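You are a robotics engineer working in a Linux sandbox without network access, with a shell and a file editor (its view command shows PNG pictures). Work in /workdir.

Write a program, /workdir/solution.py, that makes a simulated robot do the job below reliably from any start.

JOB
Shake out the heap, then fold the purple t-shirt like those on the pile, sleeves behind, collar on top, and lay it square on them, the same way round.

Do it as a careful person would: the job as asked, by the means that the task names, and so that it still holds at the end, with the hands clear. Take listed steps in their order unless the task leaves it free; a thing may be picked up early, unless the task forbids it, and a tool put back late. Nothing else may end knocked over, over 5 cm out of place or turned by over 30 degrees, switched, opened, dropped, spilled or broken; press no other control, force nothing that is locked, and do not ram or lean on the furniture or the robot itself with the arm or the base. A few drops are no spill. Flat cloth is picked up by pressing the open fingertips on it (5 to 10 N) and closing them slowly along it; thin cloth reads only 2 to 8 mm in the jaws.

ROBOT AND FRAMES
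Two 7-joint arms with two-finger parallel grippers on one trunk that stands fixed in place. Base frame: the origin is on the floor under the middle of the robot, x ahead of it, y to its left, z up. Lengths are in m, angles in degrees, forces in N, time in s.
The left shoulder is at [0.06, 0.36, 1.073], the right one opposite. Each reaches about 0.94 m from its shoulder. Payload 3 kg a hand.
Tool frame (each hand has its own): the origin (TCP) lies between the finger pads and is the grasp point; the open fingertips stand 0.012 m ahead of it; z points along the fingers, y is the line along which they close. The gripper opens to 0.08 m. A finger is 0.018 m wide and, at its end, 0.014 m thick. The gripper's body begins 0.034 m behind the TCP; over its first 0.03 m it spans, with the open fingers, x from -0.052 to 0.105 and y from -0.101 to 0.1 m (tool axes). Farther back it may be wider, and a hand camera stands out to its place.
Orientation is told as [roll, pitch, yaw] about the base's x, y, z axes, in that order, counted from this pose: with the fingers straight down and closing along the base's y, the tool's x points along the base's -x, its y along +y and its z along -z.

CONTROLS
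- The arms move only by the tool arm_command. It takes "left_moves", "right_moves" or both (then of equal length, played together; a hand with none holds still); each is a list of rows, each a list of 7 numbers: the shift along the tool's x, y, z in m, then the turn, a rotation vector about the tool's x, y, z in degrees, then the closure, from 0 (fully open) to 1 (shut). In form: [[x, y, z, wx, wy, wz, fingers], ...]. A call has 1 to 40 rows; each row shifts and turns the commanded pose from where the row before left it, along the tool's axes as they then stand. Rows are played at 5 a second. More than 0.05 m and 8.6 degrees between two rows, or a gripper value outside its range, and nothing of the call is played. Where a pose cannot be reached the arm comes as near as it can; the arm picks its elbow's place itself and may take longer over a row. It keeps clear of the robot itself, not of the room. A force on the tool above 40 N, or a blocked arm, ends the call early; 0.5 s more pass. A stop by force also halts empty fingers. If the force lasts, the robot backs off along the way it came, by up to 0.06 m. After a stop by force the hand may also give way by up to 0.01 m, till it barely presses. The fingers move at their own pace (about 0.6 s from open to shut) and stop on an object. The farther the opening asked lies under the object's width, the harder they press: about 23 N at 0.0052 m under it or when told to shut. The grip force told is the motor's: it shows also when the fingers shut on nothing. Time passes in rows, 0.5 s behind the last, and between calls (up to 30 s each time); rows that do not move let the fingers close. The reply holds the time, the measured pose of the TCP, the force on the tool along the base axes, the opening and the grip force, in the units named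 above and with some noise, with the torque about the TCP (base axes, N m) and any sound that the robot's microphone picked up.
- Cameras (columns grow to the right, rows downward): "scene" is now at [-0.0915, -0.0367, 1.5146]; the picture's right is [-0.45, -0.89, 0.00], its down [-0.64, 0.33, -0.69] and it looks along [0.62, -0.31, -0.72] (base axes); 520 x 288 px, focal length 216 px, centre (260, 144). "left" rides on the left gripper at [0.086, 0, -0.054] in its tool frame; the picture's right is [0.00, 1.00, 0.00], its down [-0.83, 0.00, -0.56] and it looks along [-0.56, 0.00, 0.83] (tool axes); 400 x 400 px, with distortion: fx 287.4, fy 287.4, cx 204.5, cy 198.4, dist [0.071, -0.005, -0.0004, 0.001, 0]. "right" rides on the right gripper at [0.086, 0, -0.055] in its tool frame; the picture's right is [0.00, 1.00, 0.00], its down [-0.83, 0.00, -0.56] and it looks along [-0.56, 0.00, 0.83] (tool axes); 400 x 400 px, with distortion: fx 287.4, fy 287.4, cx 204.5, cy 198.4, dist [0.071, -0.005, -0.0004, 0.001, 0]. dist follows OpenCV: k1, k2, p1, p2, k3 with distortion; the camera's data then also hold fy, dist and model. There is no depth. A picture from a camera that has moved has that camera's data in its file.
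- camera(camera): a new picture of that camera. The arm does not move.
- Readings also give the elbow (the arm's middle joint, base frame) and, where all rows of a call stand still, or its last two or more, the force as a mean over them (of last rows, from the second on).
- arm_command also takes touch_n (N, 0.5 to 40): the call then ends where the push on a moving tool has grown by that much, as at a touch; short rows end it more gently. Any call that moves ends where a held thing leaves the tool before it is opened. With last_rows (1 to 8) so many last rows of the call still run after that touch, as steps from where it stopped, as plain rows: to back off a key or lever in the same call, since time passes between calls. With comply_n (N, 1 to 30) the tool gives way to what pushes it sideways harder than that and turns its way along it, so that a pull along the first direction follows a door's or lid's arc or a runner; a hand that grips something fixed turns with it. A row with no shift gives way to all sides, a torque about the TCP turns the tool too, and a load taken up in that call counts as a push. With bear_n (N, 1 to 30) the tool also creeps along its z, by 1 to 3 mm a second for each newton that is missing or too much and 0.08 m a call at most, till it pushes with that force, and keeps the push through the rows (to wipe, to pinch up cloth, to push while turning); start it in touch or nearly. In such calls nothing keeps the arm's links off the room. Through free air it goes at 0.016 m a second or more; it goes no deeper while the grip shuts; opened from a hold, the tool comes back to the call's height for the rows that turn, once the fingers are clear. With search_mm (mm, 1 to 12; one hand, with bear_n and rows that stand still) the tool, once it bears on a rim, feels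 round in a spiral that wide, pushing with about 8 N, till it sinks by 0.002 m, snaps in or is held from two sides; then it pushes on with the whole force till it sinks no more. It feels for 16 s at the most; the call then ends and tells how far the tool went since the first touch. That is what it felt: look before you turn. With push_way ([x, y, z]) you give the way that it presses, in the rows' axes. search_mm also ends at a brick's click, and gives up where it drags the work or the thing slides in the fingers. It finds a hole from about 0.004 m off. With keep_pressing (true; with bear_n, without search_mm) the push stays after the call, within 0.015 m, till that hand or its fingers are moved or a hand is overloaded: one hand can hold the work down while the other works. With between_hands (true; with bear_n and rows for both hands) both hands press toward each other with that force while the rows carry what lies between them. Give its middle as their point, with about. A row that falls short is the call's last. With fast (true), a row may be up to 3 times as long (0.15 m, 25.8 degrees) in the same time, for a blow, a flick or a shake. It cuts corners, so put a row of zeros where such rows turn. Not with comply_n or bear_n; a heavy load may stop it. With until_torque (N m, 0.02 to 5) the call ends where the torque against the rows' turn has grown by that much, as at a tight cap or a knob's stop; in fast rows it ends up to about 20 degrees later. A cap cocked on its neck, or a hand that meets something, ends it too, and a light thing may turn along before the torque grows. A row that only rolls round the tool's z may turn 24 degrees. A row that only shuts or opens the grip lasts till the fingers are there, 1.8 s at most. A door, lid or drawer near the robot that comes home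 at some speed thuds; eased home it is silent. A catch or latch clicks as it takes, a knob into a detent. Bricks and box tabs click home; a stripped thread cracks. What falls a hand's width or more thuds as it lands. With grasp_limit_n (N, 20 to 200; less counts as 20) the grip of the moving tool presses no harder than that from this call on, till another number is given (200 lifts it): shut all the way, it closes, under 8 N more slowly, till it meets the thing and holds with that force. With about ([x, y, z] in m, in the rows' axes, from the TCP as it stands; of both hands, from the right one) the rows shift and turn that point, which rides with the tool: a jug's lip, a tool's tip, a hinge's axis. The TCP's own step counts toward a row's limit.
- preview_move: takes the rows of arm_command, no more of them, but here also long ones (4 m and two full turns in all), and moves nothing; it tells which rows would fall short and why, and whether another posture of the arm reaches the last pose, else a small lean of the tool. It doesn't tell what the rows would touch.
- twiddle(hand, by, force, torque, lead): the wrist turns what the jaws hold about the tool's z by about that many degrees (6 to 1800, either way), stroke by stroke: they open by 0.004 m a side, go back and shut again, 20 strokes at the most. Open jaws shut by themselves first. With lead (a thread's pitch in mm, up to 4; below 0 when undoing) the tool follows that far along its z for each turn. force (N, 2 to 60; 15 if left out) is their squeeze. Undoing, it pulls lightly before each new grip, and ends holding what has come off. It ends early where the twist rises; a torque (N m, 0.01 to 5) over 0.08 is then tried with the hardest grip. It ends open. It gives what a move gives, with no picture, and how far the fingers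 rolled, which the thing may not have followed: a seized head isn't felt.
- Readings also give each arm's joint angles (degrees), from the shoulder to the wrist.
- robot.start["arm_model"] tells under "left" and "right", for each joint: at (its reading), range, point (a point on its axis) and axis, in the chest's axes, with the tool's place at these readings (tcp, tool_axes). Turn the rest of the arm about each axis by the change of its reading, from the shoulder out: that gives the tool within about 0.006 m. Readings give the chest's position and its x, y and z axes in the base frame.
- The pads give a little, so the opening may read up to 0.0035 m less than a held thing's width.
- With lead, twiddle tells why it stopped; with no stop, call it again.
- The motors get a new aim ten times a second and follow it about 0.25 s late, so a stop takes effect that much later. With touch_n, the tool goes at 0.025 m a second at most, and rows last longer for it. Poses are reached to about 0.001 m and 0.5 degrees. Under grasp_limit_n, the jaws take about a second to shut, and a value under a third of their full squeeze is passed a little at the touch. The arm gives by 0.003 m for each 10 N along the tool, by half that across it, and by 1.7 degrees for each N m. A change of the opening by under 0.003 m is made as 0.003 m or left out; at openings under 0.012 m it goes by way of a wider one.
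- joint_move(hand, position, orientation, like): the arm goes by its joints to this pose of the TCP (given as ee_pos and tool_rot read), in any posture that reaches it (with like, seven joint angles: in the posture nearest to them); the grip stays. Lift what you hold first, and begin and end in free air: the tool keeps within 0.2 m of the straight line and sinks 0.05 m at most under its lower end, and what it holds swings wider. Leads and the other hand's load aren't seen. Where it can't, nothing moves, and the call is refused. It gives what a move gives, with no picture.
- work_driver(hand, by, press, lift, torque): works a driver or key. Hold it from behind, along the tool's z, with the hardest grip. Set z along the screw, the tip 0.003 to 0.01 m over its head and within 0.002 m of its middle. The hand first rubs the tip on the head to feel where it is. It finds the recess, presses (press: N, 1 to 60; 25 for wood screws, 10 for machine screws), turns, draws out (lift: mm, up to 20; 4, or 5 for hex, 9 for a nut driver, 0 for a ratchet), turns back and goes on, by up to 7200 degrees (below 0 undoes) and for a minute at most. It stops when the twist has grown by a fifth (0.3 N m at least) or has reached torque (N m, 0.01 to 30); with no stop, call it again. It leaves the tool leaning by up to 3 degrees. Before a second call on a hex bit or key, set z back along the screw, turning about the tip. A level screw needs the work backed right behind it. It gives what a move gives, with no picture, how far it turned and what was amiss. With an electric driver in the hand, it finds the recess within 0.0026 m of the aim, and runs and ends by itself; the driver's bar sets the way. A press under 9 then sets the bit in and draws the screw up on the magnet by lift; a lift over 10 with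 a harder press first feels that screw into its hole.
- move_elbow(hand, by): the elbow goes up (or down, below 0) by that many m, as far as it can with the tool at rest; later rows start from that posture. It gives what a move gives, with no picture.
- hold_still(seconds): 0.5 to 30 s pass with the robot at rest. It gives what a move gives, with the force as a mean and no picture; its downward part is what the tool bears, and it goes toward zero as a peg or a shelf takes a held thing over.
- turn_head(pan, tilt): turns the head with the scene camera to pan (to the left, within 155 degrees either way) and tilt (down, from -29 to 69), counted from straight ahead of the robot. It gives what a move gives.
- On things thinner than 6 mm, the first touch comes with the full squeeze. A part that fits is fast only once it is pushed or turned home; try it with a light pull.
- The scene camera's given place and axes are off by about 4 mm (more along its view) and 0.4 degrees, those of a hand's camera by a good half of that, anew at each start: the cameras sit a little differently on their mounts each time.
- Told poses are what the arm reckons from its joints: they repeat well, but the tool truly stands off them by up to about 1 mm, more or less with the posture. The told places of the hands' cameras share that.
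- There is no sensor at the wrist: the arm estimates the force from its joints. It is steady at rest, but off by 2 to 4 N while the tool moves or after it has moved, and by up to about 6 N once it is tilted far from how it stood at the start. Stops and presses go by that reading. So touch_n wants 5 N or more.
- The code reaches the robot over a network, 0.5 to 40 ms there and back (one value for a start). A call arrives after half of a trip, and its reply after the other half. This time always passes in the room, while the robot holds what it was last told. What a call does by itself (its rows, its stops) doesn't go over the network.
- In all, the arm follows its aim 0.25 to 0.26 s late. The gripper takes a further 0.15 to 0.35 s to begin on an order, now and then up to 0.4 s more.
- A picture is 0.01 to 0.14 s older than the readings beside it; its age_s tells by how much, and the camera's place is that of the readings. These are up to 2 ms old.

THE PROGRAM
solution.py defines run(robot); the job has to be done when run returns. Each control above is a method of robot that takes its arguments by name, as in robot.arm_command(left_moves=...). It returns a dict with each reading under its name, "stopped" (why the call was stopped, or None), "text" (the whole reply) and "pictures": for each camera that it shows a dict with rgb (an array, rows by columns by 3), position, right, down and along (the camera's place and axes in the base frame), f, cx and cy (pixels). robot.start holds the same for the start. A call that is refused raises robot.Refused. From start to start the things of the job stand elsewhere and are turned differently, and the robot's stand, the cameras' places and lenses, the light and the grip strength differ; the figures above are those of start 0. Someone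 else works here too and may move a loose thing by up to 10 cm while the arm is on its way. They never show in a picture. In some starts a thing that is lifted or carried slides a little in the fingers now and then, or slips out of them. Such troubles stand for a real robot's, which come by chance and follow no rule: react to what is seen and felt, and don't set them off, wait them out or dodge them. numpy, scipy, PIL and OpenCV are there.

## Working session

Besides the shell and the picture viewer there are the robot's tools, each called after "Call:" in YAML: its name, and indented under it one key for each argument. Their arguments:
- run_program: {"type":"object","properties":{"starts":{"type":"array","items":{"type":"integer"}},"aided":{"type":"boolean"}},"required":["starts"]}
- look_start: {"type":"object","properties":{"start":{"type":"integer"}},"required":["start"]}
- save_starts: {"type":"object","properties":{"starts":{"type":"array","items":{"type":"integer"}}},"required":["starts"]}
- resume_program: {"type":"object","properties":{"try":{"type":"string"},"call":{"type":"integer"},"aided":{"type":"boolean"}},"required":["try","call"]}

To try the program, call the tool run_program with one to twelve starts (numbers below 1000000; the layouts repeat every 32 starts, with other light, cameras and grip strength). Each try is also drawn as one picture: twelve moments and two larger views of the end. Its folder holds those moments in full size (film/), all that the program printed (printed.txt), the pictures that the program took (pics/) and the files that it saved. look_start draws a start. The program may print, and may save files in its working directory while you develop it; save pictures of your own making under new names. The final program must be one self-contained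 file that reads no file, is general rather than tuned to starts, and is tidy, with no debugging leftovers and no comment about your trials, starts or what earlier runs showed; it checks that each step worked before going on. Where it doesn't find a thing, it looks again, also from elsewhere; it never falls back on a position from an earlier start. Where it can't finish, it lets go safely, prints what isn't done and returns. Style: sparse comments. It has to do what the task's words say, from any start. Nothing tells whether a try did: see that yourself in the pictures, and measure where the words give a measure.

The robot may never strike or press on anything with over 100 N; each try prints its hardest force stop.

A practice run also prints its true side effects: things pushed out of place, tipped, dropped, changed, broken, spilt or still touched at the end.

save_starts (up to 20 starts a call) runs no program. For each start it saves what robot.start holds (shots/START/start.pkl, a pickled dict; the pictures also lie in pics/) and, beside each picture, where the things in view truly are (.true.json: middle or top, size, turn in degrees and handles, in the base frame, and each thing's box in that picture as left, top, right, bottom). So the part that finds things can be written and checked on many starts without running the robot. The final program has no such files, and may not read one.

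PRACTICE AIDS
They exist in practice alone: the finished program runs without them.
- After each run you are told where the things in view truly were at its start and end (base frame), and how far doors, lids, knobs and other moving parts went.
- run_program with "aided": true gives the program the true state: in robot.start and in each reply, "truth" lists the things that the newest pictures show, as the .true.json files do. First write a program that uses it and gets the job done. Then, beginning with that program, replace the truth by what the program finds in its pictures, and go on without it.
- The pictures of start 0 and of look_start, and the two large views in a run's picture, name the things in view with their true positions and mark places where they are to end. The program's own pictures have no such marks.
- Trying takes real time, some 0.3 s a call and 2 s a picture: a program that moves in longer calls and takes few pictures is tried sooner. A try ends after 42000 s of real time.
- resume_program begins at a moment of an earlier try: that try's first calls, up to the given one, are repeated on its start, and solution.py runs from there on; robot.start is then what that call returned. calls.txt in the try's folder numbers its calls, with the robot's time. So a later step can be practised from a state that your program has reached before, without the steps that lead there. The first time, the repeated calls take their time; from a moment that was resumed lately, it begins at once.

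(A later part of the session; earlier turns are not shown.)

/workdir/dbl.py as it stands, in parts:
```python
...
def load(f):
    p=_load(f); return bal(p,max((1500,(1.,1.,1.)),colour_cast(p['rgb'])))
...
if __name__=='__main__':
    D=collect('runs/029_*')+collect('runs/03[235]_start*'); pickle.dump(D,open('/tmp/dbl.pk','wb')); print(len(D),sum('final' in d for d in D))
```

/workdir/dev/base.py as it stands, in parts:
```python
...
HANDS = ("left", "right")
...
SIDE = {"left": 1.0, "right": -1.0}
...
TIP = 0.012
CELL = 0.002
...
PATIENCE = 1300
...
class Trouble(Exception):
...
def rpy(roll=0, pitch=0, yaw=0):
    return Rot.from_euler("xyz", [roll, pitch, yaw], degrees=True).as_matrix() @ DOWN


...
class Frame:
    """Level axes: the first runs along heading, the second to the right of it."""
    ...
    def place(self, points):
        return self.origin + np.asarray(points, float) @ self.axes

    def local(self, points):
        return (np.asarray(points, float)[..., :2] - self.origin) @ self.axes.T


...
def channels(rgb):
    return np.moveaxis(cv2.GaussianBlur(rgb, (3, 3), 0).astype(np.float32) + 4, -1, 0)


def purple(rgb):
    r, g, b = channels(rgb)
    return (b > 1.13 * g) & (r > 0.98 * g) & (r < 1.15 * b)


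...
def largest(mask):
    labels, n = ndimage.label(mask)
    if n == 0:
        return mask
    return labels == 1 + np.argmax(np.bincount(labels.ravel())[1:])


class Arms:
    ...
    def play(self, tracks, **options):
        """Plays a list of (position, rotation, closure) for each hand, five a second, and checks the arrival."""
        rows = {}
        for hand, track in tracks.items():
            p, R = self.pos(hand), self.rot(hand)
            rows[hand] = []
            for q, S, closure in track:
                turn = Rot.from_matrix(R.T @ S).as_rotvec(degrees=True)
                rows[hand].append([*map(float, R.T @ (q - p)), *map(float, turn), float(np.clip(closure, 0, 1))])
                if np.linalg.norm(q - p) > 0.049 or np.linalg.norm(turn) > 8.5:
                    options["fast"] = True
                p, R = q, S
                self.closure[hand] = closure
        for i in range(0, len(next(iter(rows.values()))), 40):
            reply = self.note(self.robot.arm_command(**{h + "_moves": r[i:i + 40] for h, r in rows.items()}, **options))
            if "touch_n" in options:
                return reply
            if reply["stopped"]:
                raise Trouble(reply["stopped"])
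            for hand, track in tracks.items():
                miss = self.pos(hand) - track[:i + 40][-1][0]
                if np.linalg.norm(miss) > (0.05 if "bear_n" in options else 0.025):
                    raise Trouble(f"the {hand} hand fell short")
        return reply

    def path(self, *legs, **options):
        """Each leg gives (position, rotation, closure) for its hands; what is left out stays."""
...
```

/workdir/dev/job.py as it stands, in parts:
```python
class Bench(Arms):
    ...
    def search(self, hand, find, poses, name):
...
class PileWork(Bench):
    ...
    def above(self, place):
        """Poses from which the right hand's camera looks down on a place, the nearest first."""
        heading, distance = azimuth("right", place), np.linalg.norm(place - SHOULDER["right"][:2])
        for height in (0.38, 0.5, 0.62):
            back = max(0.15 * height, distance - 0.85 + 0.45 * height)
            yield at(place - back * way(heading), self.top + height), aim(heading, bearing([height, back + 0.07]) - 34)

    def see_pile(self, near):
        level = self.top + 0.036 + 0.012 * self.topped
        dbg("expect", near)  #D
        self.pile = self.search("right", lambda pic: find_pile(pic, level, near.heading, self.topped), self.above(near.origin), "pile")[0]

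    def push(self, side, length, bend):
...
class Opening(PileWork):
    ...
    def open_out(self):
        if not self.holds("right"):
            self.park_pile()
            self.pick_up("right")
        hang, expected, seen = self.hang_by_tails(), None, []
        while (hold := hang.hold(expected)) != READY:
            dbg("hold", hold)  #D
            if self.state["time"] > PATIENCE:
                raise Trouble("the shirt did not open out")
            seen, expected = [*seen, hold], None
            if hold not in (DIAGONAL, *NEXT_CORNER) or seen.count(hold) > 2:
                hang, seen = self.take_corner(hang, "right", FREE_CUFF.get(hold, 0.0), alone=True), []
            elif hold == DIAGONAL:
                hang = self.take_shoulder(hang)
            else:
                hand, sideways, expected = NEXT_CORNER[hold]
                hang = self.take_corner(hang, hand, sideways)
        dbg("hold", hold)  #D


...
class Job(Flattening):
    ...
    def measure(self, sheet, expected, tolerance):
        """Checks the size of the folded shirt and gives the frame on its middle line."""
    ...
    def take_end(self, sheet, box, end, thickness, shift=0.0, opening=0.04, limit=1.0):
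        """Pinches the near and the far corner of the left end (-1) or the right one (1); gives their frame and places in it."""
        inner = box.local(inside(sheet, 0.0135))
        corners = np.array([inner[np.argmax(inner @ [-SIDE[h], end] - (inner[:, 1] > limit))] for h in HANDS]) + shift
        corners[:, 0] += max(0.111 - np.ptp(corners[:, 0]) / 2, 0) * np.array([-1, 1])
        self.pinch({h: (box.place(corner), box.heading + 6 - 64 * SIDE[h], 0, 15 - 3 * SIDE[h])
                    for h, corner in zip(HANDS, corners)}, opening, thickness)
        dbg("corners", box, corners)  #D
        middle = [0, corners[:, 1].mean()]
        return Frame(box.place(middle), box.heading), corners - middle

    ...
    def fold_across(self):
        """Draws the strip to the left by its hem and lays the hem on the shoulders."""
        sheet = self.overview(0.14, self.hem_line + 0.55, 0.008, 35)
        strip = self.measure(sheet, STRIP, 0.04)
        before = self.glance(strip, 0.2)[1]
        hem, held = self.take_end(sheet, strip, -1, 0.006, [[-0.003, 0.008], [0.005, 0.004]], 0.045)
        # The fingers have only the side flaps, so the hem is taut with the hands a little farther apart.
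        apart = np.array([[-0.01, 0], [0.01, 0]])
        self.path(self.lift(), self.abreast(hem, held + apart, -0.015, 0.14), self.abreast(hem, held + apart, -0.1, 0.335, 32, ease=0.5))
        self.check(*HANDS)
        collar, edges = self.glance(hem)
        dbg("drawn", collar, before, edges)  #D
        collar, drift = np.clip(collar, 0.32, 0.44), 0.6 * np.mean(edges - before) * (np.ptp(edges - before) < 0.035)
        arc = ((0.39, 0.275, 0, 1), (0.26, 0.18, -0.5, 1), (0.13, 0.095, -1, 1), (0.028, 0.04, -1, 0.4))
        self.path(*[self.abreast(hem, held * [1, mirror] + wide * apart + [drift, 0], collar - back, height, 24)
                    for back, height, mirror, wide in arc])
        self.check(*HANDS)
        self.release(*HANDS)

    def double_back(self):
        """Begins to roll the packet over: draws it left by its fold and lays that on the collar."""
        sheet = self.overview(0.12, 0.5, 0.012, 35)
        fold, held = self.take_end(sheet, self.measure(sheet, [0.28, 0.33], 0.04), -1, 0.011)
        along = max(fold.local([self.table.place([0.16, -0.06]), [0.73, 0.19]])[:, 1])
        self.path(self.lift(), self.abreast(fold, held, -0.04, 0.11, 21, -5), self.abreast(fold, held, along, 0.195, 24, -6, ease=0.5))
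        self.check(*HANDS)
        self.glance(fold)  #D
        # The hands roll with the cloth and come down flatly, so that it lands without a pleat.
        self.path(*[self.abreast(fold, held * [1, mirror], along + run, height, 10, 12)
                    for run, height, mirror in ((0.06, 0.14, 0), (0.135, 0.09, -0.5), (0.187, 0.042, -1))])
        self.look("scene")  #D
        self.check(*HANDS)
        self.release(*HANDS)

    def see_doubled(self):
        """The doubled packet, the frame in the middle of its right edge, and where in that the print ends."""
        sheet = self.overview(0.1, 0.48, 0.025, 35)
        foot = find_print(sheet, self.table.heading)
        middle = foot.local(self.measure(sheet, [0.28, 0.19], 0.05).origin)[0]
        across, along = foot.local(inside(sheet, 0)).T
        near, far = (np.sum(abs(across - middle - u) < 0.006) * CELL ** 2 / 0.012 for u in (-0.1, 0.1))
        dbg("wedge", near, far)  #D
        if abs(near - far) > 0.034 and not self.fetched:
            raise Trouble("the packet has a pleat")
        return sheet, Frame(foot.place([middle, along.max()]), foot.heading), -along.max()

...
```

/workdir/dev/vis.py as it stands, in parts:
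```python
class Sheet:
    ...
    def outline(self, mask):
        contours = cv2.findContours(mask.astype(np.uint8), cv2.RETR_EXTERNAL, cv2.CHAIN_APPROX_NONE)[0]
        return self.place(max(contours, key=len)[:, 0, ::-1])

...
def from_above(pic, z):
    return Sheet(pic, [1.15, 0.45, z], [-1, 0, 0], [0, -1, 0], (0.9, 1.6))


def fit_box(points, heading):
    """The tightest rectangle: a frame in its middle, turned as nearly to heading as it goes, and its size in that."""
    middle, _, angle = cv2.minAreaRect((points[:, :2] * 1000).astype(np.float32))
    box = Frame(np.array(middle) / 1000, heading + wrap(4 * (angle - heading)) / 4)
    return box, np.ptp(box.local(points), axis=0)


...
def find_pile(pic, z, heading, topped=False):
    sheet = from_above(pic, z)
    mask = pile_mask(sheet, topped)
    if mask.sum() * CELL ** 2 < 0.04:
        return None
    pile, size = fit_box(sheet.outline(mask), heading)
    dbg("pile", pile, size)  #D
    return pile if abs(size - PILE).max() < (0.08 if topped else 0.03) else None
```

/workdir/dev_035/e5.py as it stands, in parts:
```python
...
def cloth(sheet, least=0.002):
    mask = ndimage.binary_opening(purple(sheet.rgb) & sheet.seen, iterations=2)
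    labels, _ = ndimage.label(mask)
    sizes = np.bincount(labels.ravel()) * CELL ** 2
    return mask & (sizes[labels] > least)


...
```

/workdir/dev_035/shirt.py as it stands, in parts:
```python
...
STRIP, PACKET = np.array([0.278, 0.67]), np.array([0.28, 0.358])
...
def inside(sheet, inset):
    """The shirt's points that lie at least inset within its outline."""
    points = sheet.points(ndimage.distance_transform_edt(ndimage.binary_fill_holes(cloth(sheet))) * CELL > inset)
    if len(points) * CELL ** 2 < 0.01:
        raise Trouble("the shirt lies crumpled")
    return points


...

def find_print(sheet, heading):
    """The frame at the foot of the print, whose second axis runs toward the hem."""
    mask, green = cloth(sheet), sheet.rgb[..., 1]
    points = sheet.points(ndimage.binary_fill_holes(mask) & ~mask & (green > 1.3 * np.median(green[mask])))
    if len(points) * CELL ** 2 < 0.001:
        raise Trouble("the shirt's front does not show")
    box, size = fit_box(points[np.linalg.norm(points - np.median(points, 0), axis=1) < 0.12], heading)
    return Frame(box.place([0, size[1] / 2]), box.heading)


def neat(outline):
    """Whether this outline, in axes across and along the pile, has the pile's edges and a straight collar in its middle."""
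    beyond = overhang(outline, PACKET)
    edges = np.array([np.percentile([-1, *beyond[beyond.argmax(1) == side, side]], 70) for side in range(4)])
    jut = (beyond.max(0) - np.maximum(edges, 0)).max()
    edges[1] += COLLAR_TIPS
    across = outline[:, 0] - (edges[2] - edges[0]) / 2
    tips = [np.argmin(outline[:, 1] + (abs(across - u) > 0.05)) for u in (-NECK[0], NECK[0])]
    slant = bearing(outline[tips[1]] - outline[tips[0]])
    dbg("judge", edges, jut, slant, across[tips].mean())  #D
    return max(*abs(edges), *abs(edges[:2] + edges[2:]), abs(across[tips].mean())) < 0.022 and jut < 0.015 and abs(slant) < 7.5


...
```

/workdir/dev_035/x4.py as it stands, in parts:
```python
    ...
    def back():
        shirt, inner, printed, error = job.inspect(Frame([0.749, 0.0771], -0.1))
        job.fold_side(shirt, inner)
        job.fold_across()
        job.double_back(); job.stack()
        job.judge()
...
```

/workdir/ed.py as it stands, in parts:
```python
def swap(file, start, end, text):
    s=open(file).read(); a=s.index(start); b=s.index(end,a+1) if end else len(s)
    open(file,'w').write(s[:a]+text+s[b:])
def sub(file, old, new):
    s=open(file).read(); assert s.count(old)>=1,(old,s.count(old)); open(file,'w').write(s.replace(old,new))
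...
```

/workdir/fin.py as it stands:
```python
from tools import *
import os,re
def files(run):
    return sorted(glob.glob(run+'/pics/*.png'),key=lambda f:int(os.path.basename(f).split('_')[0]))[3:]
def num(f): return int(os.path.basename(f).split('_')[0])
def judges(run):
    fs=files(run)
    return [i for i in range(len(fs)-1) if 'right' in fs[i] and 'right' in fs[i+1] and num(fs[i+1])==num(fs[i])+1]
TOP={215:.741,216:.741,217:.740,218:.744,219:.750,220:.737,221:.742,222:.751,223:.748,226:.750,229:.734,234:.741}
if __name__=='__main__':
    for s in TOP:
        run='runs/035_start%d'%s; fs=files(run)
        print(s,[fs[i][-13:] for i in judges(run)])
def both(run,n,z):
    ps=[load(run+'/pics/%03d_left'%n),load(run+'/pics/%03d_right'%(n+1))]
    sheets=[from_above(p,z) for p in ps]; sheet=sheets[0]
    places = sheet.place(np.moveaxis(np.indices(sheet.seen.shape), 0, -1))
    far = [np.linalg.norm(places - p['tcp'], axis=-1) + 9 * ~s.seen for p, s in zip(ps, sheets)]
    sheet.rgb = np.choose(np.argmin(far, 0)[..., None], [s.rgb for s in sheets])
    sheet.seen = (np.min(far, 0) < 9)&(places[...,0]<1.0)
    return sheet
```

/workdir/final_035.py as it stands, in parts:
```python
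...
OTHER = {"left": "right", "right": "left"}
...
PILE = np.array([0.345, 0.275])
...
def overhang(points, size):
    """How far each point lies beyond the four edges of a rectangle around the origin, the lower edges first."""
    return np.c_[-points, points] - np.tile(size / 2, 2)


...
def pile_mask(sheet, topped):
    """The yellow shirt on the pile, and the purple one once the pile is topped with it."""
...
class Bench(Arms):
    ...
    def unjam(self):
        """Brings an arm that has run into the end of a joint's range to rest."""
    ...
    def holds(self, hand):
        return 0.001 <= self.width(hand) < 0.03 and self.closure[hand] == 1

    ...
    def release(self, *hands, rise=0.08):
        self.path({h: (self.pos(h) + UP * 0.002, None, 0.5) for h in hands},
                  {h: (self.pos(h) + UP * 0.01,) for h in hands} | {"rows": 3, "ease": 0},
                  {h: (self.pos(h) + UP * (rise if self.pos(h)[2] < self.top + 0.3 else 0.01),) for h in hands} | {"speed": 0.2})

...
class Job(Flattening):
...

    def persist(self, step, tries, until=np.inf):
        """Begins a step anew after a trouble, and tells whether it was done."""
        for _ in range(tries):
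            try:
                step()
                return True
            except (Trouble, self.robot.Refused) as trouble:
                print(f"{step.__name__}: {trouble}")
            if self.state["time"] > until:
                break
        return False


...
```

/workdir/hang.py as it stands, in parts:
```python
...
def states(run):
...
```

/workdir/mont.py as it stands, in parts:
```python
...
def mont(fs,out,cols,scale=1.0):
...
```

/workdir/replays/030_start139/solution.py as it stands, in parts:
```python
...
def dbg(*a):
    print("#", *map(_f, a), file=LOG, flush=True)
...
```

View /workdir/pics/m.png

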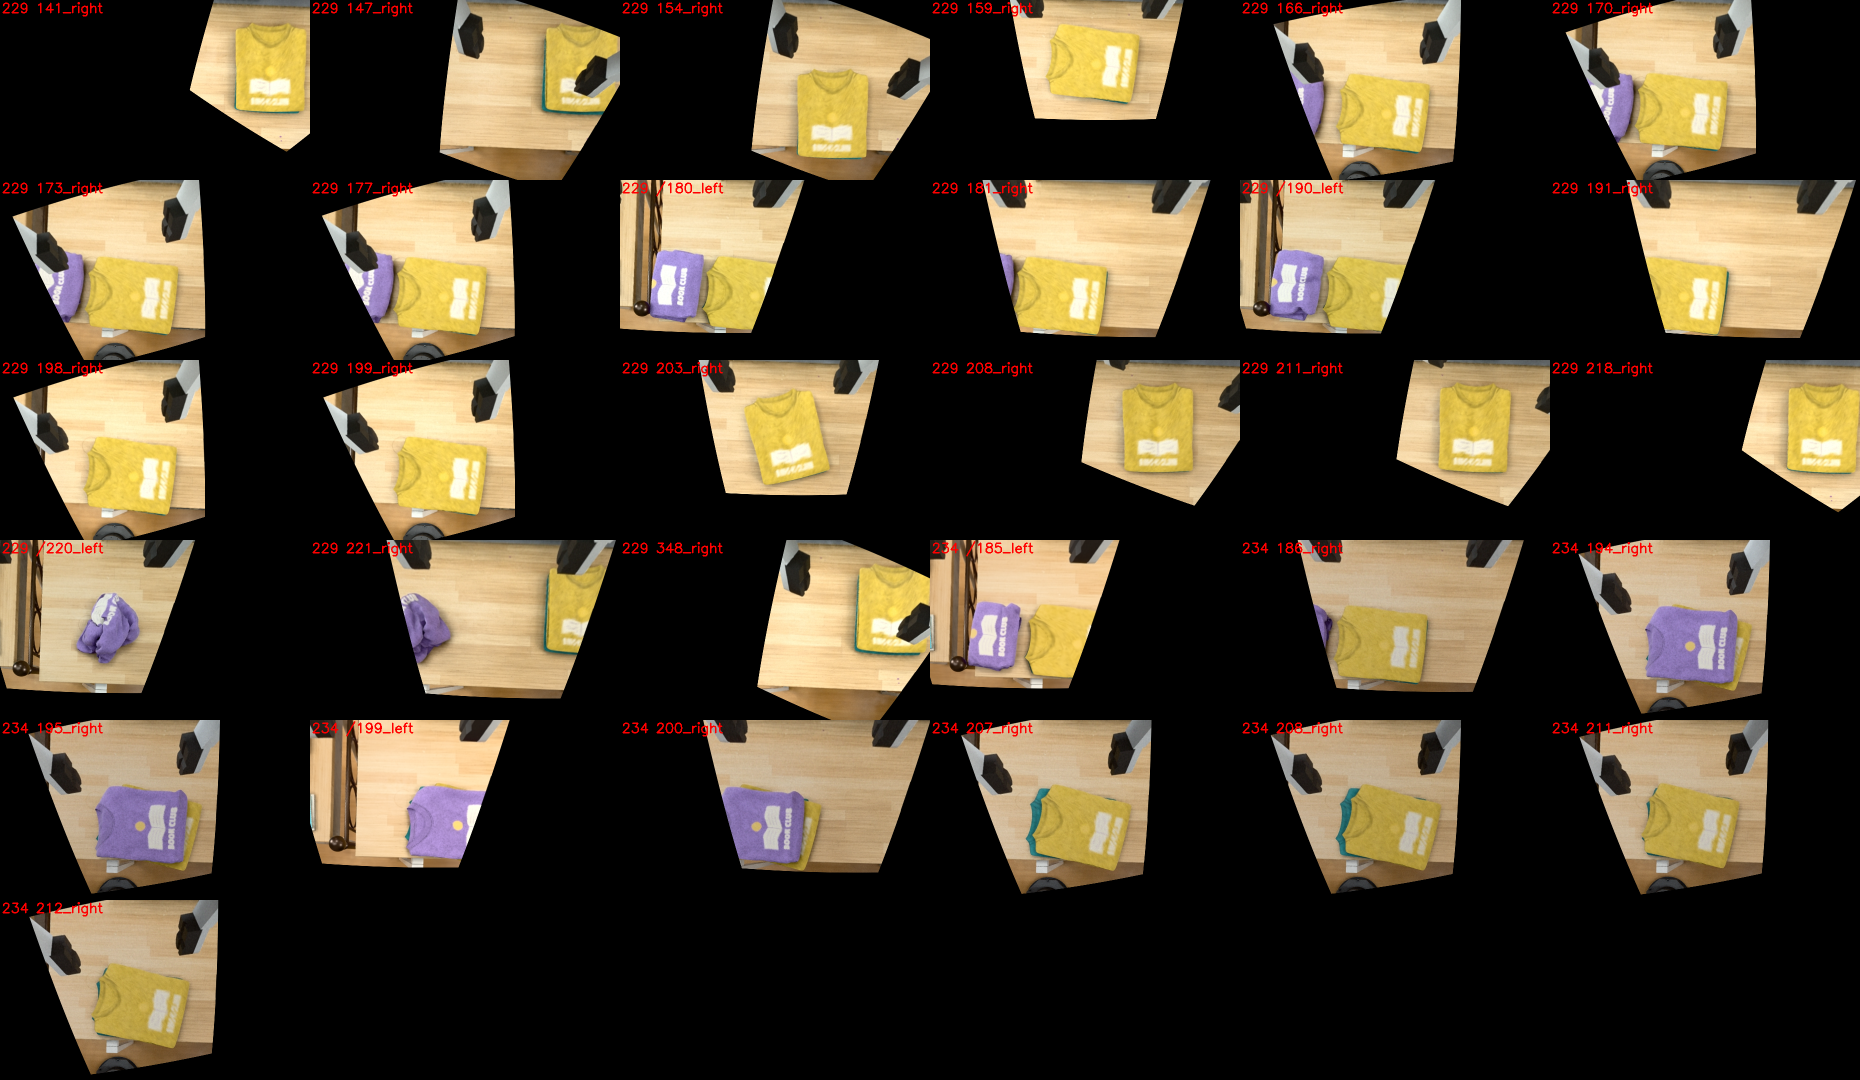

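```bash
cd /workdir && sed -n 120,175p runs/035_start229/calls.txt | tr '\n' ';' | sed 's/arm_command/A/g; s/camera/c/g; s/ s / /g'; echo; cat > t42.py <<'E'
from hang import *
for R in ('029','032','033'):
  for run in sorted(glob.glob('runs/%s_*'%R)):
    L=open(run+'/trace.txt').read().split('\n'); S=states(run)
    C=[i for i,l in enumerate(L) if re.match(r'\d+ \S+ (?!look)',l)]
    for a,b in zip(C,C[1:]):
        if 'stack' in L[b].split()[2][:5] and re.match('grip|gather',L[a].split()[2]):
            G=[j for j in C if a-22<j<=a and L[j].split()[2].startswith('grip')]; o=[]
            for k in (1,2):
              for g in G:
                t=L[g+k].split(); p=np.array(eval(t[1])); R_=rpy(*eval(t[2])); tip=p+TIP*R_[:,2]
                o.append('%s h%.1f w%.1f>%.1f tilt%s'%(t[0],1000*(tip[2]-0.009*abs(R_[2,0])-S[-1]['top']),1000*float(t[6]),1000*float(L[b+k].split()[6]),eval(t[2])[1]))
            print(run[5:],' | '.join(o))
E
python3 t42.py; python3 - <<'E'
import sys; sys.path.insert(0,'/workdir')
from fin import *
ims=[]
for n in (180,190):
    sh=from_above(load('runs/035_start229/pics/%03d_left'%n),0.734+.025); ims.append(sh.rgb[190:370,120:330,::-1].copy())
mont(ims,'pics/m.png',2,3)
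E
```

```text
120 229.7 A;121 230.4 A;122 232.9 A;123 232.9 c;124 236.0 A;125 238.2 A;126 244.4 A;127 245.2 A;128 246.7 A;129 246.7 c;130 255.3 A;131 263.6 A;132 266.1 A;133 266.1 c;134 268.8 A;135 271.0 A;136 275.7 A;137 276.4 A;138 278.5 A;139 278.5 c;140 284.9 A;141 286.6 A;142 286.6 c;143 293.0 A;144 295.8 A;145 295.8 c;146 301.1 A;147 302.7 A;148 302.7 c;149 305.1 A;150 307.2 joint_move;151 307.2 c;152 307.2 c;153 310.4 A;154 313.7 A;155 315.8 A;156 320.0 A;157 322.5 A;158 324.2 A;159 326.4 A;160 326.4 c;161 326.4 c;162 328.5 A;163 330.8 A;164 333.7 A;165 335.1 A;166 337.0 joint_move;167 337.0 c;168 337.0 c;169 345.9 A;170 351.1 A;171 352.8 A;172 352.8 c;173 361.6 A;174 365.6 A;175 367.3 A;
029_start128 l h16.5 w8.6>7.4 tilt-12 | r h18.8 w3.9>3.5 tilt0
029_start134 l h15.8 w6.1>4.9 tilt-12 | r h17.9 w2.3>2.3 tilt0
029_start139 l h17.1 w5.6>5.4 tilt-12 | r h20.4 w4.0>3.6 tilt0
029_start141 l h18.5 w4.8>4.3 tilt-12 | r h17.7 w2.0>1.9 tilt0
029_start146 l h24.2 w2.0>2.0 tilt-12 | r h14.0 w2.3>2.3 tilt0
029_start149 l h15.2 w4.0>3.8 tilt-12 | r h16.7 w1.9>1.9 tilt0
029_start152 l h16.9 w4.7>4.3 tilt-12 | r h20.1 w1.4>1.4 tilt0
032_start161 l h19.8 w7.8>4.4 tilt-12 | r h17.0 w6.0>4.4 tilt0
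032_start162 l h15.3 w3.4>3.2 tilt-12 | r h13.2 w4.8>4.6 tilt0
032_start163 l h16.9 w5.1>4.9 tilt-12 | r h15.5 w2.7>2.7 tilt0
032_start165 l h14.0 w6.7>4.2 tilt-12 | r h28.9 w4.3>4.2 tilt0
032_start167 l h18.2 w7.8>7.5 tilt-12 | r h18.2 w8.7>4.8 tilt0
032_start169 l h17.8 w4.2>4.2 tilt-12 | r h17.6 w8.1>4.2 tilt0
032_start170 l h20.3 w7.4>7.1 tilt-12 | r h17.8 w4.0>3.7 tilt0
032_start172 l h15.3 w6.8>6.5 tilt-12 | r h15.4 w3.6>3.5 tilt0
032_start174 l h19.8 w6.0>4.7 tilt-12 | r h16.4 w6.0>5.0 tilt0
032_start179 l h17.9 w4.3>4.2 tilt-12 | r h15.1 w3.5>3.5 tilt0
032_start180 l h19.6 w6.9>6.6 tilt-12 | r h16.4 w6.6>4.3 tilt0
033_start192 l h20.6 w5.1>4.7 tilt-12 | r h20.1 w3.5>3.5 tilt0
033_start196 l h16.5 w7.5>7.2 tilt-12 | r h16.1 w3.2>3.2 tilt0
033_start198 l h13.4 w1.8>1.8 tilt-12 | r h23.0 w5.0>4.3 tilt0
033_start200 l h13.6 w5.5>4.8 tilt-12 | r h22.9 w8.4>4.8 tilt0
033_start203 l h20.6 w6.0>6.0 tilt-12 | r h18.6 w6.0>5.3 tilt0
033_start205 l h17.3 w4.3>4.3 tilt-12 | r h17.3 w3.5>3.5 tilt0
033_start207 l h17.8 w4.3>4.3 tilt-12 | r h18.4 w6.5>5.7 tilt0
033_start208 l h13.8 w7.6>7.2 tilt-12 | r h19.4 w8.4>4.0 tilt0
033_start209 l h19.9 w8.1>7.2 tilt-12 | r h20.3 w6.7>4.6 tilt0
033_start210 l h18.5 w4.6>4.5 tilt-12 | r h17.7 w3.8>3.6 tilt0
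033_start213 l h20.9 w8.8>5.2 tilt-12 | r h18.0 w3.9>3.9 tilt0
033_start214 l h16.2 w6.5>6.2 tilt-12 | r h23.0 w7.6>7.0 tilt0
```

View /workdir/pics/m.png

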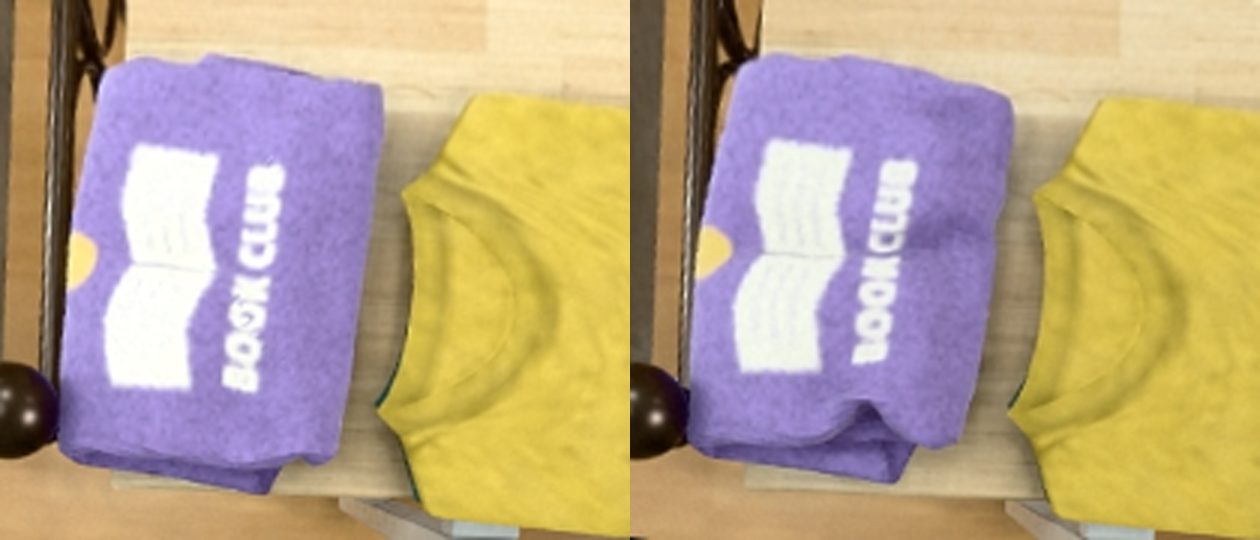

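```bash
cd /workdir && sed -n '/def take_end/,/def lift/p;/def see_doubled/,/def clear_table/p' dev/job.py | grep -n '#D' ; cat > e37.py <<'E'
from ed import *
sub(V,'''    if mask.sum() * CELL ** 2 < 0.04:
        return None
    pile, size = fit_box(sheet.outline(mask), heading)
''','''    if mask.sum() * CELL ** 2 < 0.065:
        return None
    pile, size = fit_box(sheet.outline(mask), heading)
    if size[1] > size[0] + 0.04:
        pile, size = Frame(pile.origin, pile.heading + (90 if pile.heading < 45 else -90)), size[::-1]
''')
swap(S,'def find_print','def neat','''def find_print(sheet, heading):
    """The frame at the foot of the print, whose second axis runs toward the hem, and whether a pleat hides part of it."""
    mask, (_, green, blue) = cloth(sheet), channels(sheet.rgb)
    enclosed = ndimage.binary_fill_holes(ndimage.binary_closing(largest(purple(sheet.rgb) & sheet.seen), iterations=3))
    points = sheet.points(enclosed & ~mask & (green > 1.3 * np.median(green[mask])) & (blue > 0.72 * green))
    if len(points) * CELL ** 2 < 0.001:
        raise Trouble("the shirt's front does not show")
    points = points[np.linalg.norm(points - np.median(points, 0), axis=1) < 0.115]
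    box, size = fit_box(points, heading)
    foot = Frame(box.place([0, size[1] / 2]), box.heading)
    across, along = foot.local(points).T
    return foot, max(along[abs(across - u) < 0.008].min(initial=0) for u in (-0.06, 0.06)) > -0.085


''')
sub(J,'''        self.pile = self.search("right", lambda pic: find_pile(pic, level, near.heading, self.topped), self.above(near.origin), "pile")[0]
''','''        places = near.origin, self.pile.origin, self.table.place([0.22, 0.4]), self.home.origin
        poses = [pose for place in places for pose in self.above(place)]
        self.pile = self.search("right", lambda pic: find_pile(pic, level, near.heading, self.topped), poses, "pile")[0]
''')
sub(J,'''        corners = np.array([inner[np.argmax(inner @ [-SIDE[h], end] - (inner[:, 1] > limit))] for h in HANDS]) + shift
''','''        outward = inner @ [[-1, 1], [end, end]]
        near, far = inner[outward.argmax(0), 0]
        barred = (inner[:, 1] > limit) | (inner[:, 0] < near - 0.004) | (inner[:, 0] > far + 0.004)
        corners = inner[(outward - barred[:, None]).argmax(0)] + shift
''')
sub(J,'(0.028, 0.04, -1, 0.4))','(0.02, 0.04, -1, 0.4))')
sub(J,'''        fold, held = self.take_end(sheet, self.measure(sheet, [0.28, 0.33], 0.04), -1, 0.011)
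''','''        # The fingers keep off the fold itself: held shut, it would land hooked back.
        fold, held = self.take_end(sheet, self.measure(sheet, [0.28, 0.33], 0.04), -1, 0.011, [0, 0.012])
''')
sub(J,'''            if self.state["time"] > PATIENCE:
                raise Trouble("the shirt did not open out")''','''            if self.state["time"] > PATIENCE + 300:
                raise Trouble("the shirt did not open out")''')
sub(J,'''        foot = find_print(sheet, self.table.heading)
''','''        foot, pleated = find_print(sheet, self.table.heading)
        if pleated and not self.fetched and self.state["time"] < PATIENCE:
            raise Trouble("the packet has a pleat")
''')
E
PYTHONPATH=. python3 e37.py; sed -n '/def see_doubled/,/def clear_table/p;/^def run/,$p' dev/job.py
```

```text
8:        dbg("corners", box, corners)  #D
20:        dbg("wedge", near, far)  #D
33:        dbg("berth", edge, skew, goal)  #D
41:        dbg("roll", foot, length, held)  #D
63:        dbg("slid", slid)  #D
67:        dbg("skew", skew)  #D
    def see_doubled(self):
        """The doubled packet, the frame in the middle of its right edge, and where in that the print ends."""
        sheet = self.overview(0.1, 0.48, 0.025, 35)
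        foot, pleated = find_print(sheet, self.table.heading)
        if pleated and not self.fetched and self.state["time"] < PATIENCE:
            raise Trouble("the packet has a pleat")
        middle = foot.local(self.measure(sheet, [0.28, 0.19], 0.05).origin)[0]
        across, along = foot.local(inside(sheet, 0)).T
        near, far = (np.sum(abs(across - middle - u) < 0.006) * CELL ** 2 / 0.012 for u in (-0.1, 0.1))
        dbg("wedge", near, far)  #D
        if abs(near - far) > 0.034 and not self.fetched:
            raise Trouble("the packet has a pleat")
        return sheet, Frame(foot.place([middle, along.max()]), foot.heading), -along.max()

    def stack(self):
        """Brings the pile's collar up to the packet's and rolls the packet onto it."""
        edge = self.see_doubled()[1]
        for skew in range(11):
            berth = Frame(edge.place([-0.003, 0.008]), edge.heading - skew)
            if np.linalg.norm(berth.place([-0.125, 0.355]) - SHOULDER["left"][:2]) < 0.865:
                break
        goal = Frame(berth.place([0, COLLAR]), berth.heading + 90)
        dbg("berth", edge, skew, goal)  #D
        self.move(left=self.rest("left"))
        self.fetch_pile(goal, self.table.local(edge.origin)[1] - 0.012)
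        sheet, edge, foot = self.see_doubled()
        start, held = self.take_end(sheet, edge, 1, 0.018, [[0.004, 0], [-0.013, 0]], 0.047, foot + 0.028)
        # The hands end where the cloth between them belongs once the collar lies on the pile's.
        length = 0.319 + edge.local(start.origin)[1] - foot
        berth = Frame(self.pile.place([COLLAR, 0.002]), self.pile.heading - 90)
        dbg("roll", foot, length, held)  #D
        self.topped = True

        def leg(share, along, height, tilt, **pace):
            frame = Frame(start.origin + share * (berth.origin - start.origin), start.heading + share * (berth.heading - start.heading))
            return self.abreast(frame, held, along, height, tilt, **pace)

        self.path(self.lift(), leg(0, 0.03, 0.11, 20), leg(0.6, 0.19, 0.145, 26), leg(1, 0.3, 0.115, 22),
                  leg(1, length, 0.075, 18, ease=0.6))
        self.check(*HANDS)
        self.release(*HANDS)
        self.stacked = True

    def judge(self):
        """Checks that the shirt lies square on the pile, front up."""
        self.path({h: (self.pos(h) + [0, 0.09 * SIDE[h], 0.06],) for h in HANDS}, {"left": self.rest("left")},
                  {"right": (*next(self.above(self.pile.origin)), 0.0)})
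        self.unwind("right")
        pile = Frame(self.pile.place([0.003, 0.002]), self.pile.heading - 90)
        sheet = self.view("right", height=0.03)
        below = ndimage.binary_opening(pile_mask(sheet, True) & ~ndimage.binary_dilation(purple(sheet.rgb)))
        slid = overhang(pile.local(sheet.points(below)), PACKET).max(0, initial=0)
        dbg("slid", slid)  #D
        sheet = self.view("right", height=0.05)
        outline = pile.local(sheet.outline(cloth(sheet))) + slid[:2] - slid[2:]
        skew = find_print(sheet, self.pile.heading).heading - self.pile.heading
        dbg("skew", skew)  #D
        if not neat(outline) or abs(skew) > 8:
            raise Trouble("the shirt does not lie neatly on the pile")

    def clear_table(self):
def run(robot):
    job = Job(robot)
    if not job.persist(job.survey, 2):
        print("Not done: the table or the pile was not found, so the shirt is not folded.")
        return
    if not job.persist(job.fold, 15, PATIENCE):
        print("Not done: the shirt does not lie neatly folded on the pile.")
    if not job.persist(job.tidy, 3):
        print("Not done: the pile is not back in its place.")
        with contextlib.suppress(Trouble, robot.Refused):
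            job.release(*HANDS)
```

```bash
cd /workdir && cat > e38.py <<'E'
from ed import *
sub(V,'if size[1] > size[0] + 0.04:','if size[0] < PILE.mean() < size[1]:')
swap(J,'''        across, along = foot.local(inside(sheet, 0)).T
        near, far''','    def stack','''        end = foot.local(inside(sheet, 0))[:, 1].max()
        return sheet, Frame(foot.place([middle, end]), foot.heading), -end

''')
sub(J,'''        # The hands end where the cloth between them belongs once the collar lies on the pile's.
        length = 0.319 + edge.local(start.origin)[1] - foot
''','''        # The hands end where the cloth between them belongs once the packet lies in the middle of the pile.
        margin = np.percentile(edge.local(inside(sheet, 0))[:, 1], 95) - foot
        length = 0.333 - 0.3 * margin + edge.local(start.origin)[1] - foot
''')
sub(J,'dbg("roll", foot, length, held)','dbg("roll", foot, margin, length, held)')
sub(J,'''        skew = find_print(sheet, self.pile.heading).heading - self.pile.heading
        dbg("skew", skew)  #D
        if not neat(outline) or abs(skew) > 8:
''','''        foot, pleated = find_print(sheet, pile.heading)
        dbg("skew", foot.heading - pile.heading, pleated)  #D
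        if pleated or not neat(outline) or abs(foot.heading - pile.heading) > 8:
''')
sub(J,'''        with contextlib.suppress(Trouble, robot.Refused):
            job.release(*HANDS)''','''        job.persist(job.give_up, 2)''')
sub(J,'''    def persist(self''','''    def give_up(self):
        self.unjam()
        for hand in HANDS:
            (self.set_down if self.holds(hand) and not self.holds(OTHER[hand]) else self.release)(hand)

    def persist(self''')
E
PYTHONPATH=. python3 e38.py; sed -n '/^def neat/,/^def best/p' dev/shirt.py; cat > t43.py <<'E'
from dbl import *
import final_035 as O, tools
D=pickle.load(open('/tmp/dbl.pk','rb')); M=[]
for d in D:
    sh=d.get('sheet2',d['sheet']); foot,pl=find_print(sh,d['head']); old=O.find_print(sh,d['head']); pl0=find_print(d['sheet'],d['head'])[1]
    inner=foot.local(inside(sh,0.0135)); limit=0.028; end=1
    c0=np.array([inner[np.argmax(inner @ [-SIDE[h], end] - (inner[:, 1] > limit))] for h in HANDS])
    outward = inner @ [[-1, 1], [end, end]]
    near, far = inner[outward.argmax(0), 0]
    barred = (inner[:, 1] > limit) | (inner[:, 0] < near - 0.004) | (inner[:, 0] > far + 0.004)
    c1 = inner[(outward - barred[:, None]).argmax(0)]
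    m=np.percentile(foot.local(inside(sh,0))[:,1],95); j=''
    if 'final' in d and d['run'][5:8] in ('033','035'):
        p=load(d['jf']); pile=Frame(d['pile'].place([0.003,0.002]),d['pile'].heading-90)
        s=from_above(p,d['top']+.03); s.seen&=s.place(np.moveaxis(np.indices(s.seen.shape),0,-1))[...,0]<1
        below=ndimage.binary_opening(pile_mask(s,True)&~ndimage.binary_dilation(purple(s.rgb))); slid=overhang(pile.local(s.points(below)),PACKET).max(0,initial=0)
        s=from_above(p,d['top']+.05); out=[]; tools.dbg=lambda *a:out.append(a)
        ok=neat(pile.local(s.outline(cloth(s)))+slid[:2]-slid[2:]); f2,p2=find_print(s,pile.heading)
        j='| slid %s neat %s pleat %s %s'%((slid*1000).round(),ok,p2,[np.round(np.array(x)*1000).astype(int).tolist() for x in out[0][1:]])
        if not pl: M.append(m)
    if d['run'][5:8]!='029': print(d['run'][5:].replace('start',''),d['n'],int(pl0),int(pl),(old.local(foot.origin)*1000).round(),round(foot.heading-old.heading,1),((c1-c0)*1000).round().ravel(),j)
print(np.mean(M),np.std(M))
E
python3 t43.py
```

```text
def neat(outline):
    """Whether this outline, in axes across and along the pile, has the pile's edges and a straight collar in its middle."""
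    beyond = overhang(outline, PACKET)
    edges = np.array([np.percentile([-1, *beyond[beyond.argmax(1) == side, side]], 70) for side in range(4)])
    jut = (beyond.max(0) - np.maximum(edges, 0)).max()
    edges[1] += COLLAR_TIPS
    across = outline[:, 0] - (edges[2] - edges[0]) / 2
    tips = [np.argmin(outline[:, 1] + (abs(across - u) > 0.05)) for u in (-NECK[0], NECK[0])]
    slant = bearing(outline[tips[1]] - outline[tips[0]])
    dbg("judge", edges, jut, slant, across[tips].mean())  #D
    return max(*abs(edges), *abs(edges[:2] + edges[2:]), abs(across[tips].mean())) < 0.022 and jut < 0.015 and abs(slant) < 7.5


def best_corner(sheet, merit):
032_161 130 0 0 [0. 0.] 0.0 [6. 4. 0. 0.] 
032_162 252 1 1 [-0. -0.] 0.0 [0. 0. 0. 0.] 
032_163 203 0 0 [0. 0.] 0.0 [0. 0. 0. 0.] 
032_165 163 1 1 [-0. -0.] -0.3 [  0.   0. -10.  -0.] 
032_167 157 0 0 [0. 0.] 0.0 [0. 0. 0. 0.] 
032_169 161 0 0 [0. 0.] 0.0 [0. 0. 0. 0.] 
032_170 176 0 0 [-2. 32.] -1.7 [0. 0. 0. 0.] 
032_172 121 0 0 [ 0. -1.] 0.6 [0. 0. 0. 0.] 
032_174 139 0 0 [0. 0.] 0.0 [2. 0. 0. 0.] 
032_179 148 0 0 [0. 0.] 0.0 [0. 0. 0. 0.] 
032_180 152 0 0 [0. 0.] 0.0 [0. 0. 0. 0.] 
033_192 168 0 0 [0. 0.] 0.0 [0. 0. 0. 0.] | slid [0. 0. 0. 0.] neat True pleat False [[10, 4, -1, 14], 8, -4750, -9]
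033_196 185 0 0 [ 0. -0.] 0.0 [0. 0. 0. 0.] | slid [0. 0. 0. 0.] neat True pleat False [[4, -6, 5, -7], 3, -962, -1]
033_198 187 0 0 [0. 0.] 0.0 [ 16.  -0. -16.   0.] | slid [5. 0. 0. 0.] neat True pleat False [[-8, 9, 18, 9], 8, 589, -2]
033_200 165 1 1 [0. 0.] 0.0 [0. 0. 0. 0.] | slid [10.  0.  0.  2.] neat False pleat False [[-20, 6, 22, 16], 7, 3744, 1]
033_203 142 0 0 [0. 0.] 0.0 [0. 0. 0. 0.] | slid [0. 0. 0. 0.] neat True pleat False [[6, -5, 1, 4], 10, -5025, -14]
033_205 190 0 0 [0. 0.] 0.0 [0. 0. 0. 0.] | slid [0. 0. 0. 0.] neat True pleat False [[1, 12, -7, -10], 12, -5428, -1]
033_207 128 0 0 [0. 0.] 0.0 [0. 0. 0. 0.] | slid [0. 0. 0. 0.] neat True pleat False [[1, 2, -6, 8], 5, -2986, -12]
033_208 160 0 0 [0. 0.] 0.0 [0. 0. 0. 0.] | slid [0. 0. 0. 0.] neat True pleat False [[2, -5, 3, -4], 12, 3529, 3]
033_209 122 0 0 [0. 0.] 0.0 [ 0.  0. -6. -0.] | slid [ 54.   0.   0. 118.] neat False pleat False [[-52, 100, 57, -123], 15, -878, -11]
033_210 206 0 0 [0. 0.] 0.0 [0. 0. 0. 0.] | slid [2. 0. 0. 0.] neat True pleat False [[-8, -7, 1, 5], 10, -2132, -14]
033_213 190 0 0 [0. 0.] 0.0 [0. 0. 0. 0.] | slid [0. 0. 0. 0.] neat True pleat False [[-6, 1, -2, -6], 8, -744, -11]
033_214 162 0 0 [0. 0.] 0.0 [0. 0. 0. 0.] | slid [0. 0. 0. 0.] neat True pleat False [[4, 7, 0, 5], 8, -1992, -3]
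035_215 169 0 0 [0. 0.] 0.0 [0. 0. 0. 0.] | slid [0. 0. 0. 2.] neat False pleat False [[4, 12, -11, -27], 8, 818, -4]
035_215 410 0 0 [0. 0.] 0.0 [0. 0. 0. 0.] | slid [0. 0. 0. 3.] neat False pleat False [[1, 13, -5, -30], 8, -774, -8]
035_215 574 1 1 [-0. -0.] 0.0 [8. 1. 0. 0.] 
035_215 679 0 0 [-0. -0.] -0.3 [  0.   0. -26.   3.] | slid [0. 0. 0. 3.] neat True pleat False [[-5, 12, -14, -22], 11, -3301, -14]
035_216 129 0 0 [-0. -0.] 0.0 [ 0.  0. -4.  1.] | slid [1. 0. 0. 0.] neat True pleat False [[-10, 1, 1, 6], 11, 171, -12]
035_217 160 0 0 [0. 0.] 0.0 [  4.  -1. -19.  14.] | slid [0. 0. 0. 0.] neat True pleat False [[9, 6, -11, 2], 12, -70, 2]
035_218 125 1 1 [0. 0.] 0.0 [  0.   0. -10.  -0.] | slid [2. 0. 0. 0.] neat False pleat True [[-9, -11, 16, 12], 17, 24762, -11]
035_218 336 0 0 [0. 0.] 0.0 [ 0.  0. -2. -0.] | slid [0. 0. 0. 0.] neat True pleat False [[3, -3, 17, 1], 8, 2108, 4]
035_219 172 1 1 [0. 0.] 0.0 [0. 0. 0. 0.] | slid [0. 0. 0. 3.] neat False pleat True [[8, 9, -5, -33], 4, 1420, 24]
035_219 354 0 0 [-1.  0.] -1.1 [0. 0. 0. 0.] | slid [0. 0. 0. 1.] neat True pleat False [[-8, 5, 5, -20], 7, -2480, -15]
035_220 208 1 1 [0. 0.] 0.0 [0. 0. 0. 0.] 
035_220 340 0 0 [3. 2.] 2.9 [0. 0. 0. 0.] 
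035_220 457 1 1 [-0.  0.] 0.0 [  0.   0. -10.   1.] 
035_220 564 1 1 [ 0. -3.] 3.6 [ 0.  0. -4. -1.] 
035_220 673 0 0 [-0.  0.] 0.0 [ 0.  0. -6.  1.] | slid [1. 0. 0. 0.] neat True pleat False [[-8, -7, 6, -3], 7, 1408, 4]
035_221 152 0 0 [0. 0.] 0.0 [0. 0. 0. 0.] | slid [2. 0. 0. 0.] neat True pleat False [[-16, 5, 14, 5], 5, 208, -11]
035_222 159 0 0 [0. 0.] 0.0 [0. 0. 0. 0.] | slid [0. 0. 0. 0.] neat True pleat False [[7, 2, -8, -2], 5, -1772, -4]
035_223 210 1 1 [0. 0.] 0.5 [0. 0. 0. 0.] | slid [1. 0. 0. 0.] neat True pleat False [[-6, 0, -2, 8], 11, 5223, 10]
035_226 162 0 0 [0. 0.] 0.0 [2. 2. 0. 0.] 
035_229 136 0 0 [0. 0.] 0.0 [25. 21.  0.  0.] 
035_229 337 1 1 [0. 0.] 0.0 [0. 0. 0. 0.] | slid [2. 0. 0. 2.] neat False pleat False [[-9, 5, 10, -10], 14, 26635, -10]
035_229 532 1 1 [1. 2.] 3.6 [ 0.  0. -2.  0.] | slid [10.  0.  0. 21.] neat False pleat False [[-11, 18, 11, -22], 13, 4373, 7]
035_234 155 0 0 [0. 0.] 0.0 [0. 0. 0. 0.] | slid [24.  0. 12. 57.] neat False pleat False [[-14, 44, 0, -63], 17, -5793, -32]
035_234 371 0 0 [0. 0.] 0.0 [0. 0. 0. 0.] | slid [0. 0. 2. 2.] neat True pleat False [[13, 14, -17, -20], 6, -1144, 19]
0.038962221642753904 0.00875391578807476
```

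```bash
cd /workdir && ls && wc -l dev/*.py && cat build.sh mk.sh
```

```text
__pycache__
build.sh
cls.py
db.py
dbl.py
dev
dev_023
dev_024
dev_026
dev_027
dev_028
dev_029
dev_032
dev_033
dev_035
e35.py
e36.py
e37.py
e38.py
ed.py
edges.py
feat.py
feet.py
fin.py
final_035.py
gaps.py
hang.py
ik.py
jaws.py
mk.sh
mkx.py
mock
mock.py
mont.py
ortho0.py
p1.py
pics
pinches.py
raw.py
replays
res.py
res2.py
runs
shots
show.py
sm.sh
solution.py
st2.py
start0
story.py
swiv.py
t1.py
t10.py
t11.py
t12.py
t13.py
t14.py
t15.py
t16.py
t17.py
t18.py
t19.py
t2.py
t20.py
t21.py
t22.py
t23.py
t24.py
t25.py
t3.py
t30.py
t31.py
t32.py
t33.py
t34.py
t35.py
t36.py
t37.py
t38.py
t39.py
t4.py
t40.py
t41.py
t42.py
t43.py
t5.py
t6.py
t7.py
t8.py
t9.py
tools.py
tr.py
unused.py
vs.py
vv.py
   260 dev/base.py
   187 dev/base_old.py
    16 dev/col.py
    43 dev/dbg.py
    19 dev/e1.py
    59 dev/e2.py
    37 dev/e3.py
    12 dev/e4.py
   151 dev/e5.py
    31 dev/e6.py
   724 dev/job.py
   417 dev/job_old.py
    50 dev/pile.py
   140 dev/shirt.py
   117 dev/vis.py
    15 dev/x1.py
    37 dev/x2.py
    31 dev/x3.py
    23 dev/x4.py
    21 dev/x5.py
     3 dev/x6.py
    27 dev/x7.py
    11 dev/x8.py
    45 dev/x9.py
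  2476 total
#!/bin/bash
cd /workdir
if [ "$1" = final ]; then cat dev/base.py dev/vis.py dev/shirt.py dev/pile.py dev/job.py | grep -v '#D$' > solution.py
else cat dev/base.py dev/vis.py dev/shirt.py dev/pile.py dev/job.py dev/dbg.py $1 > solution.py; fi
python3 -m py_compile solution.py
cd /workdir; for s in "$@"; do python3 mock.py $s > /tmp/m$s 2>&1 & done; wait; for s in "$@"; do echo == $s; tail -n 25 /tmp/m$s; grep -h '^#' mock/$s/trace.txt | grep 'packet\|handy\|plan' | cut -c1-150; done
```

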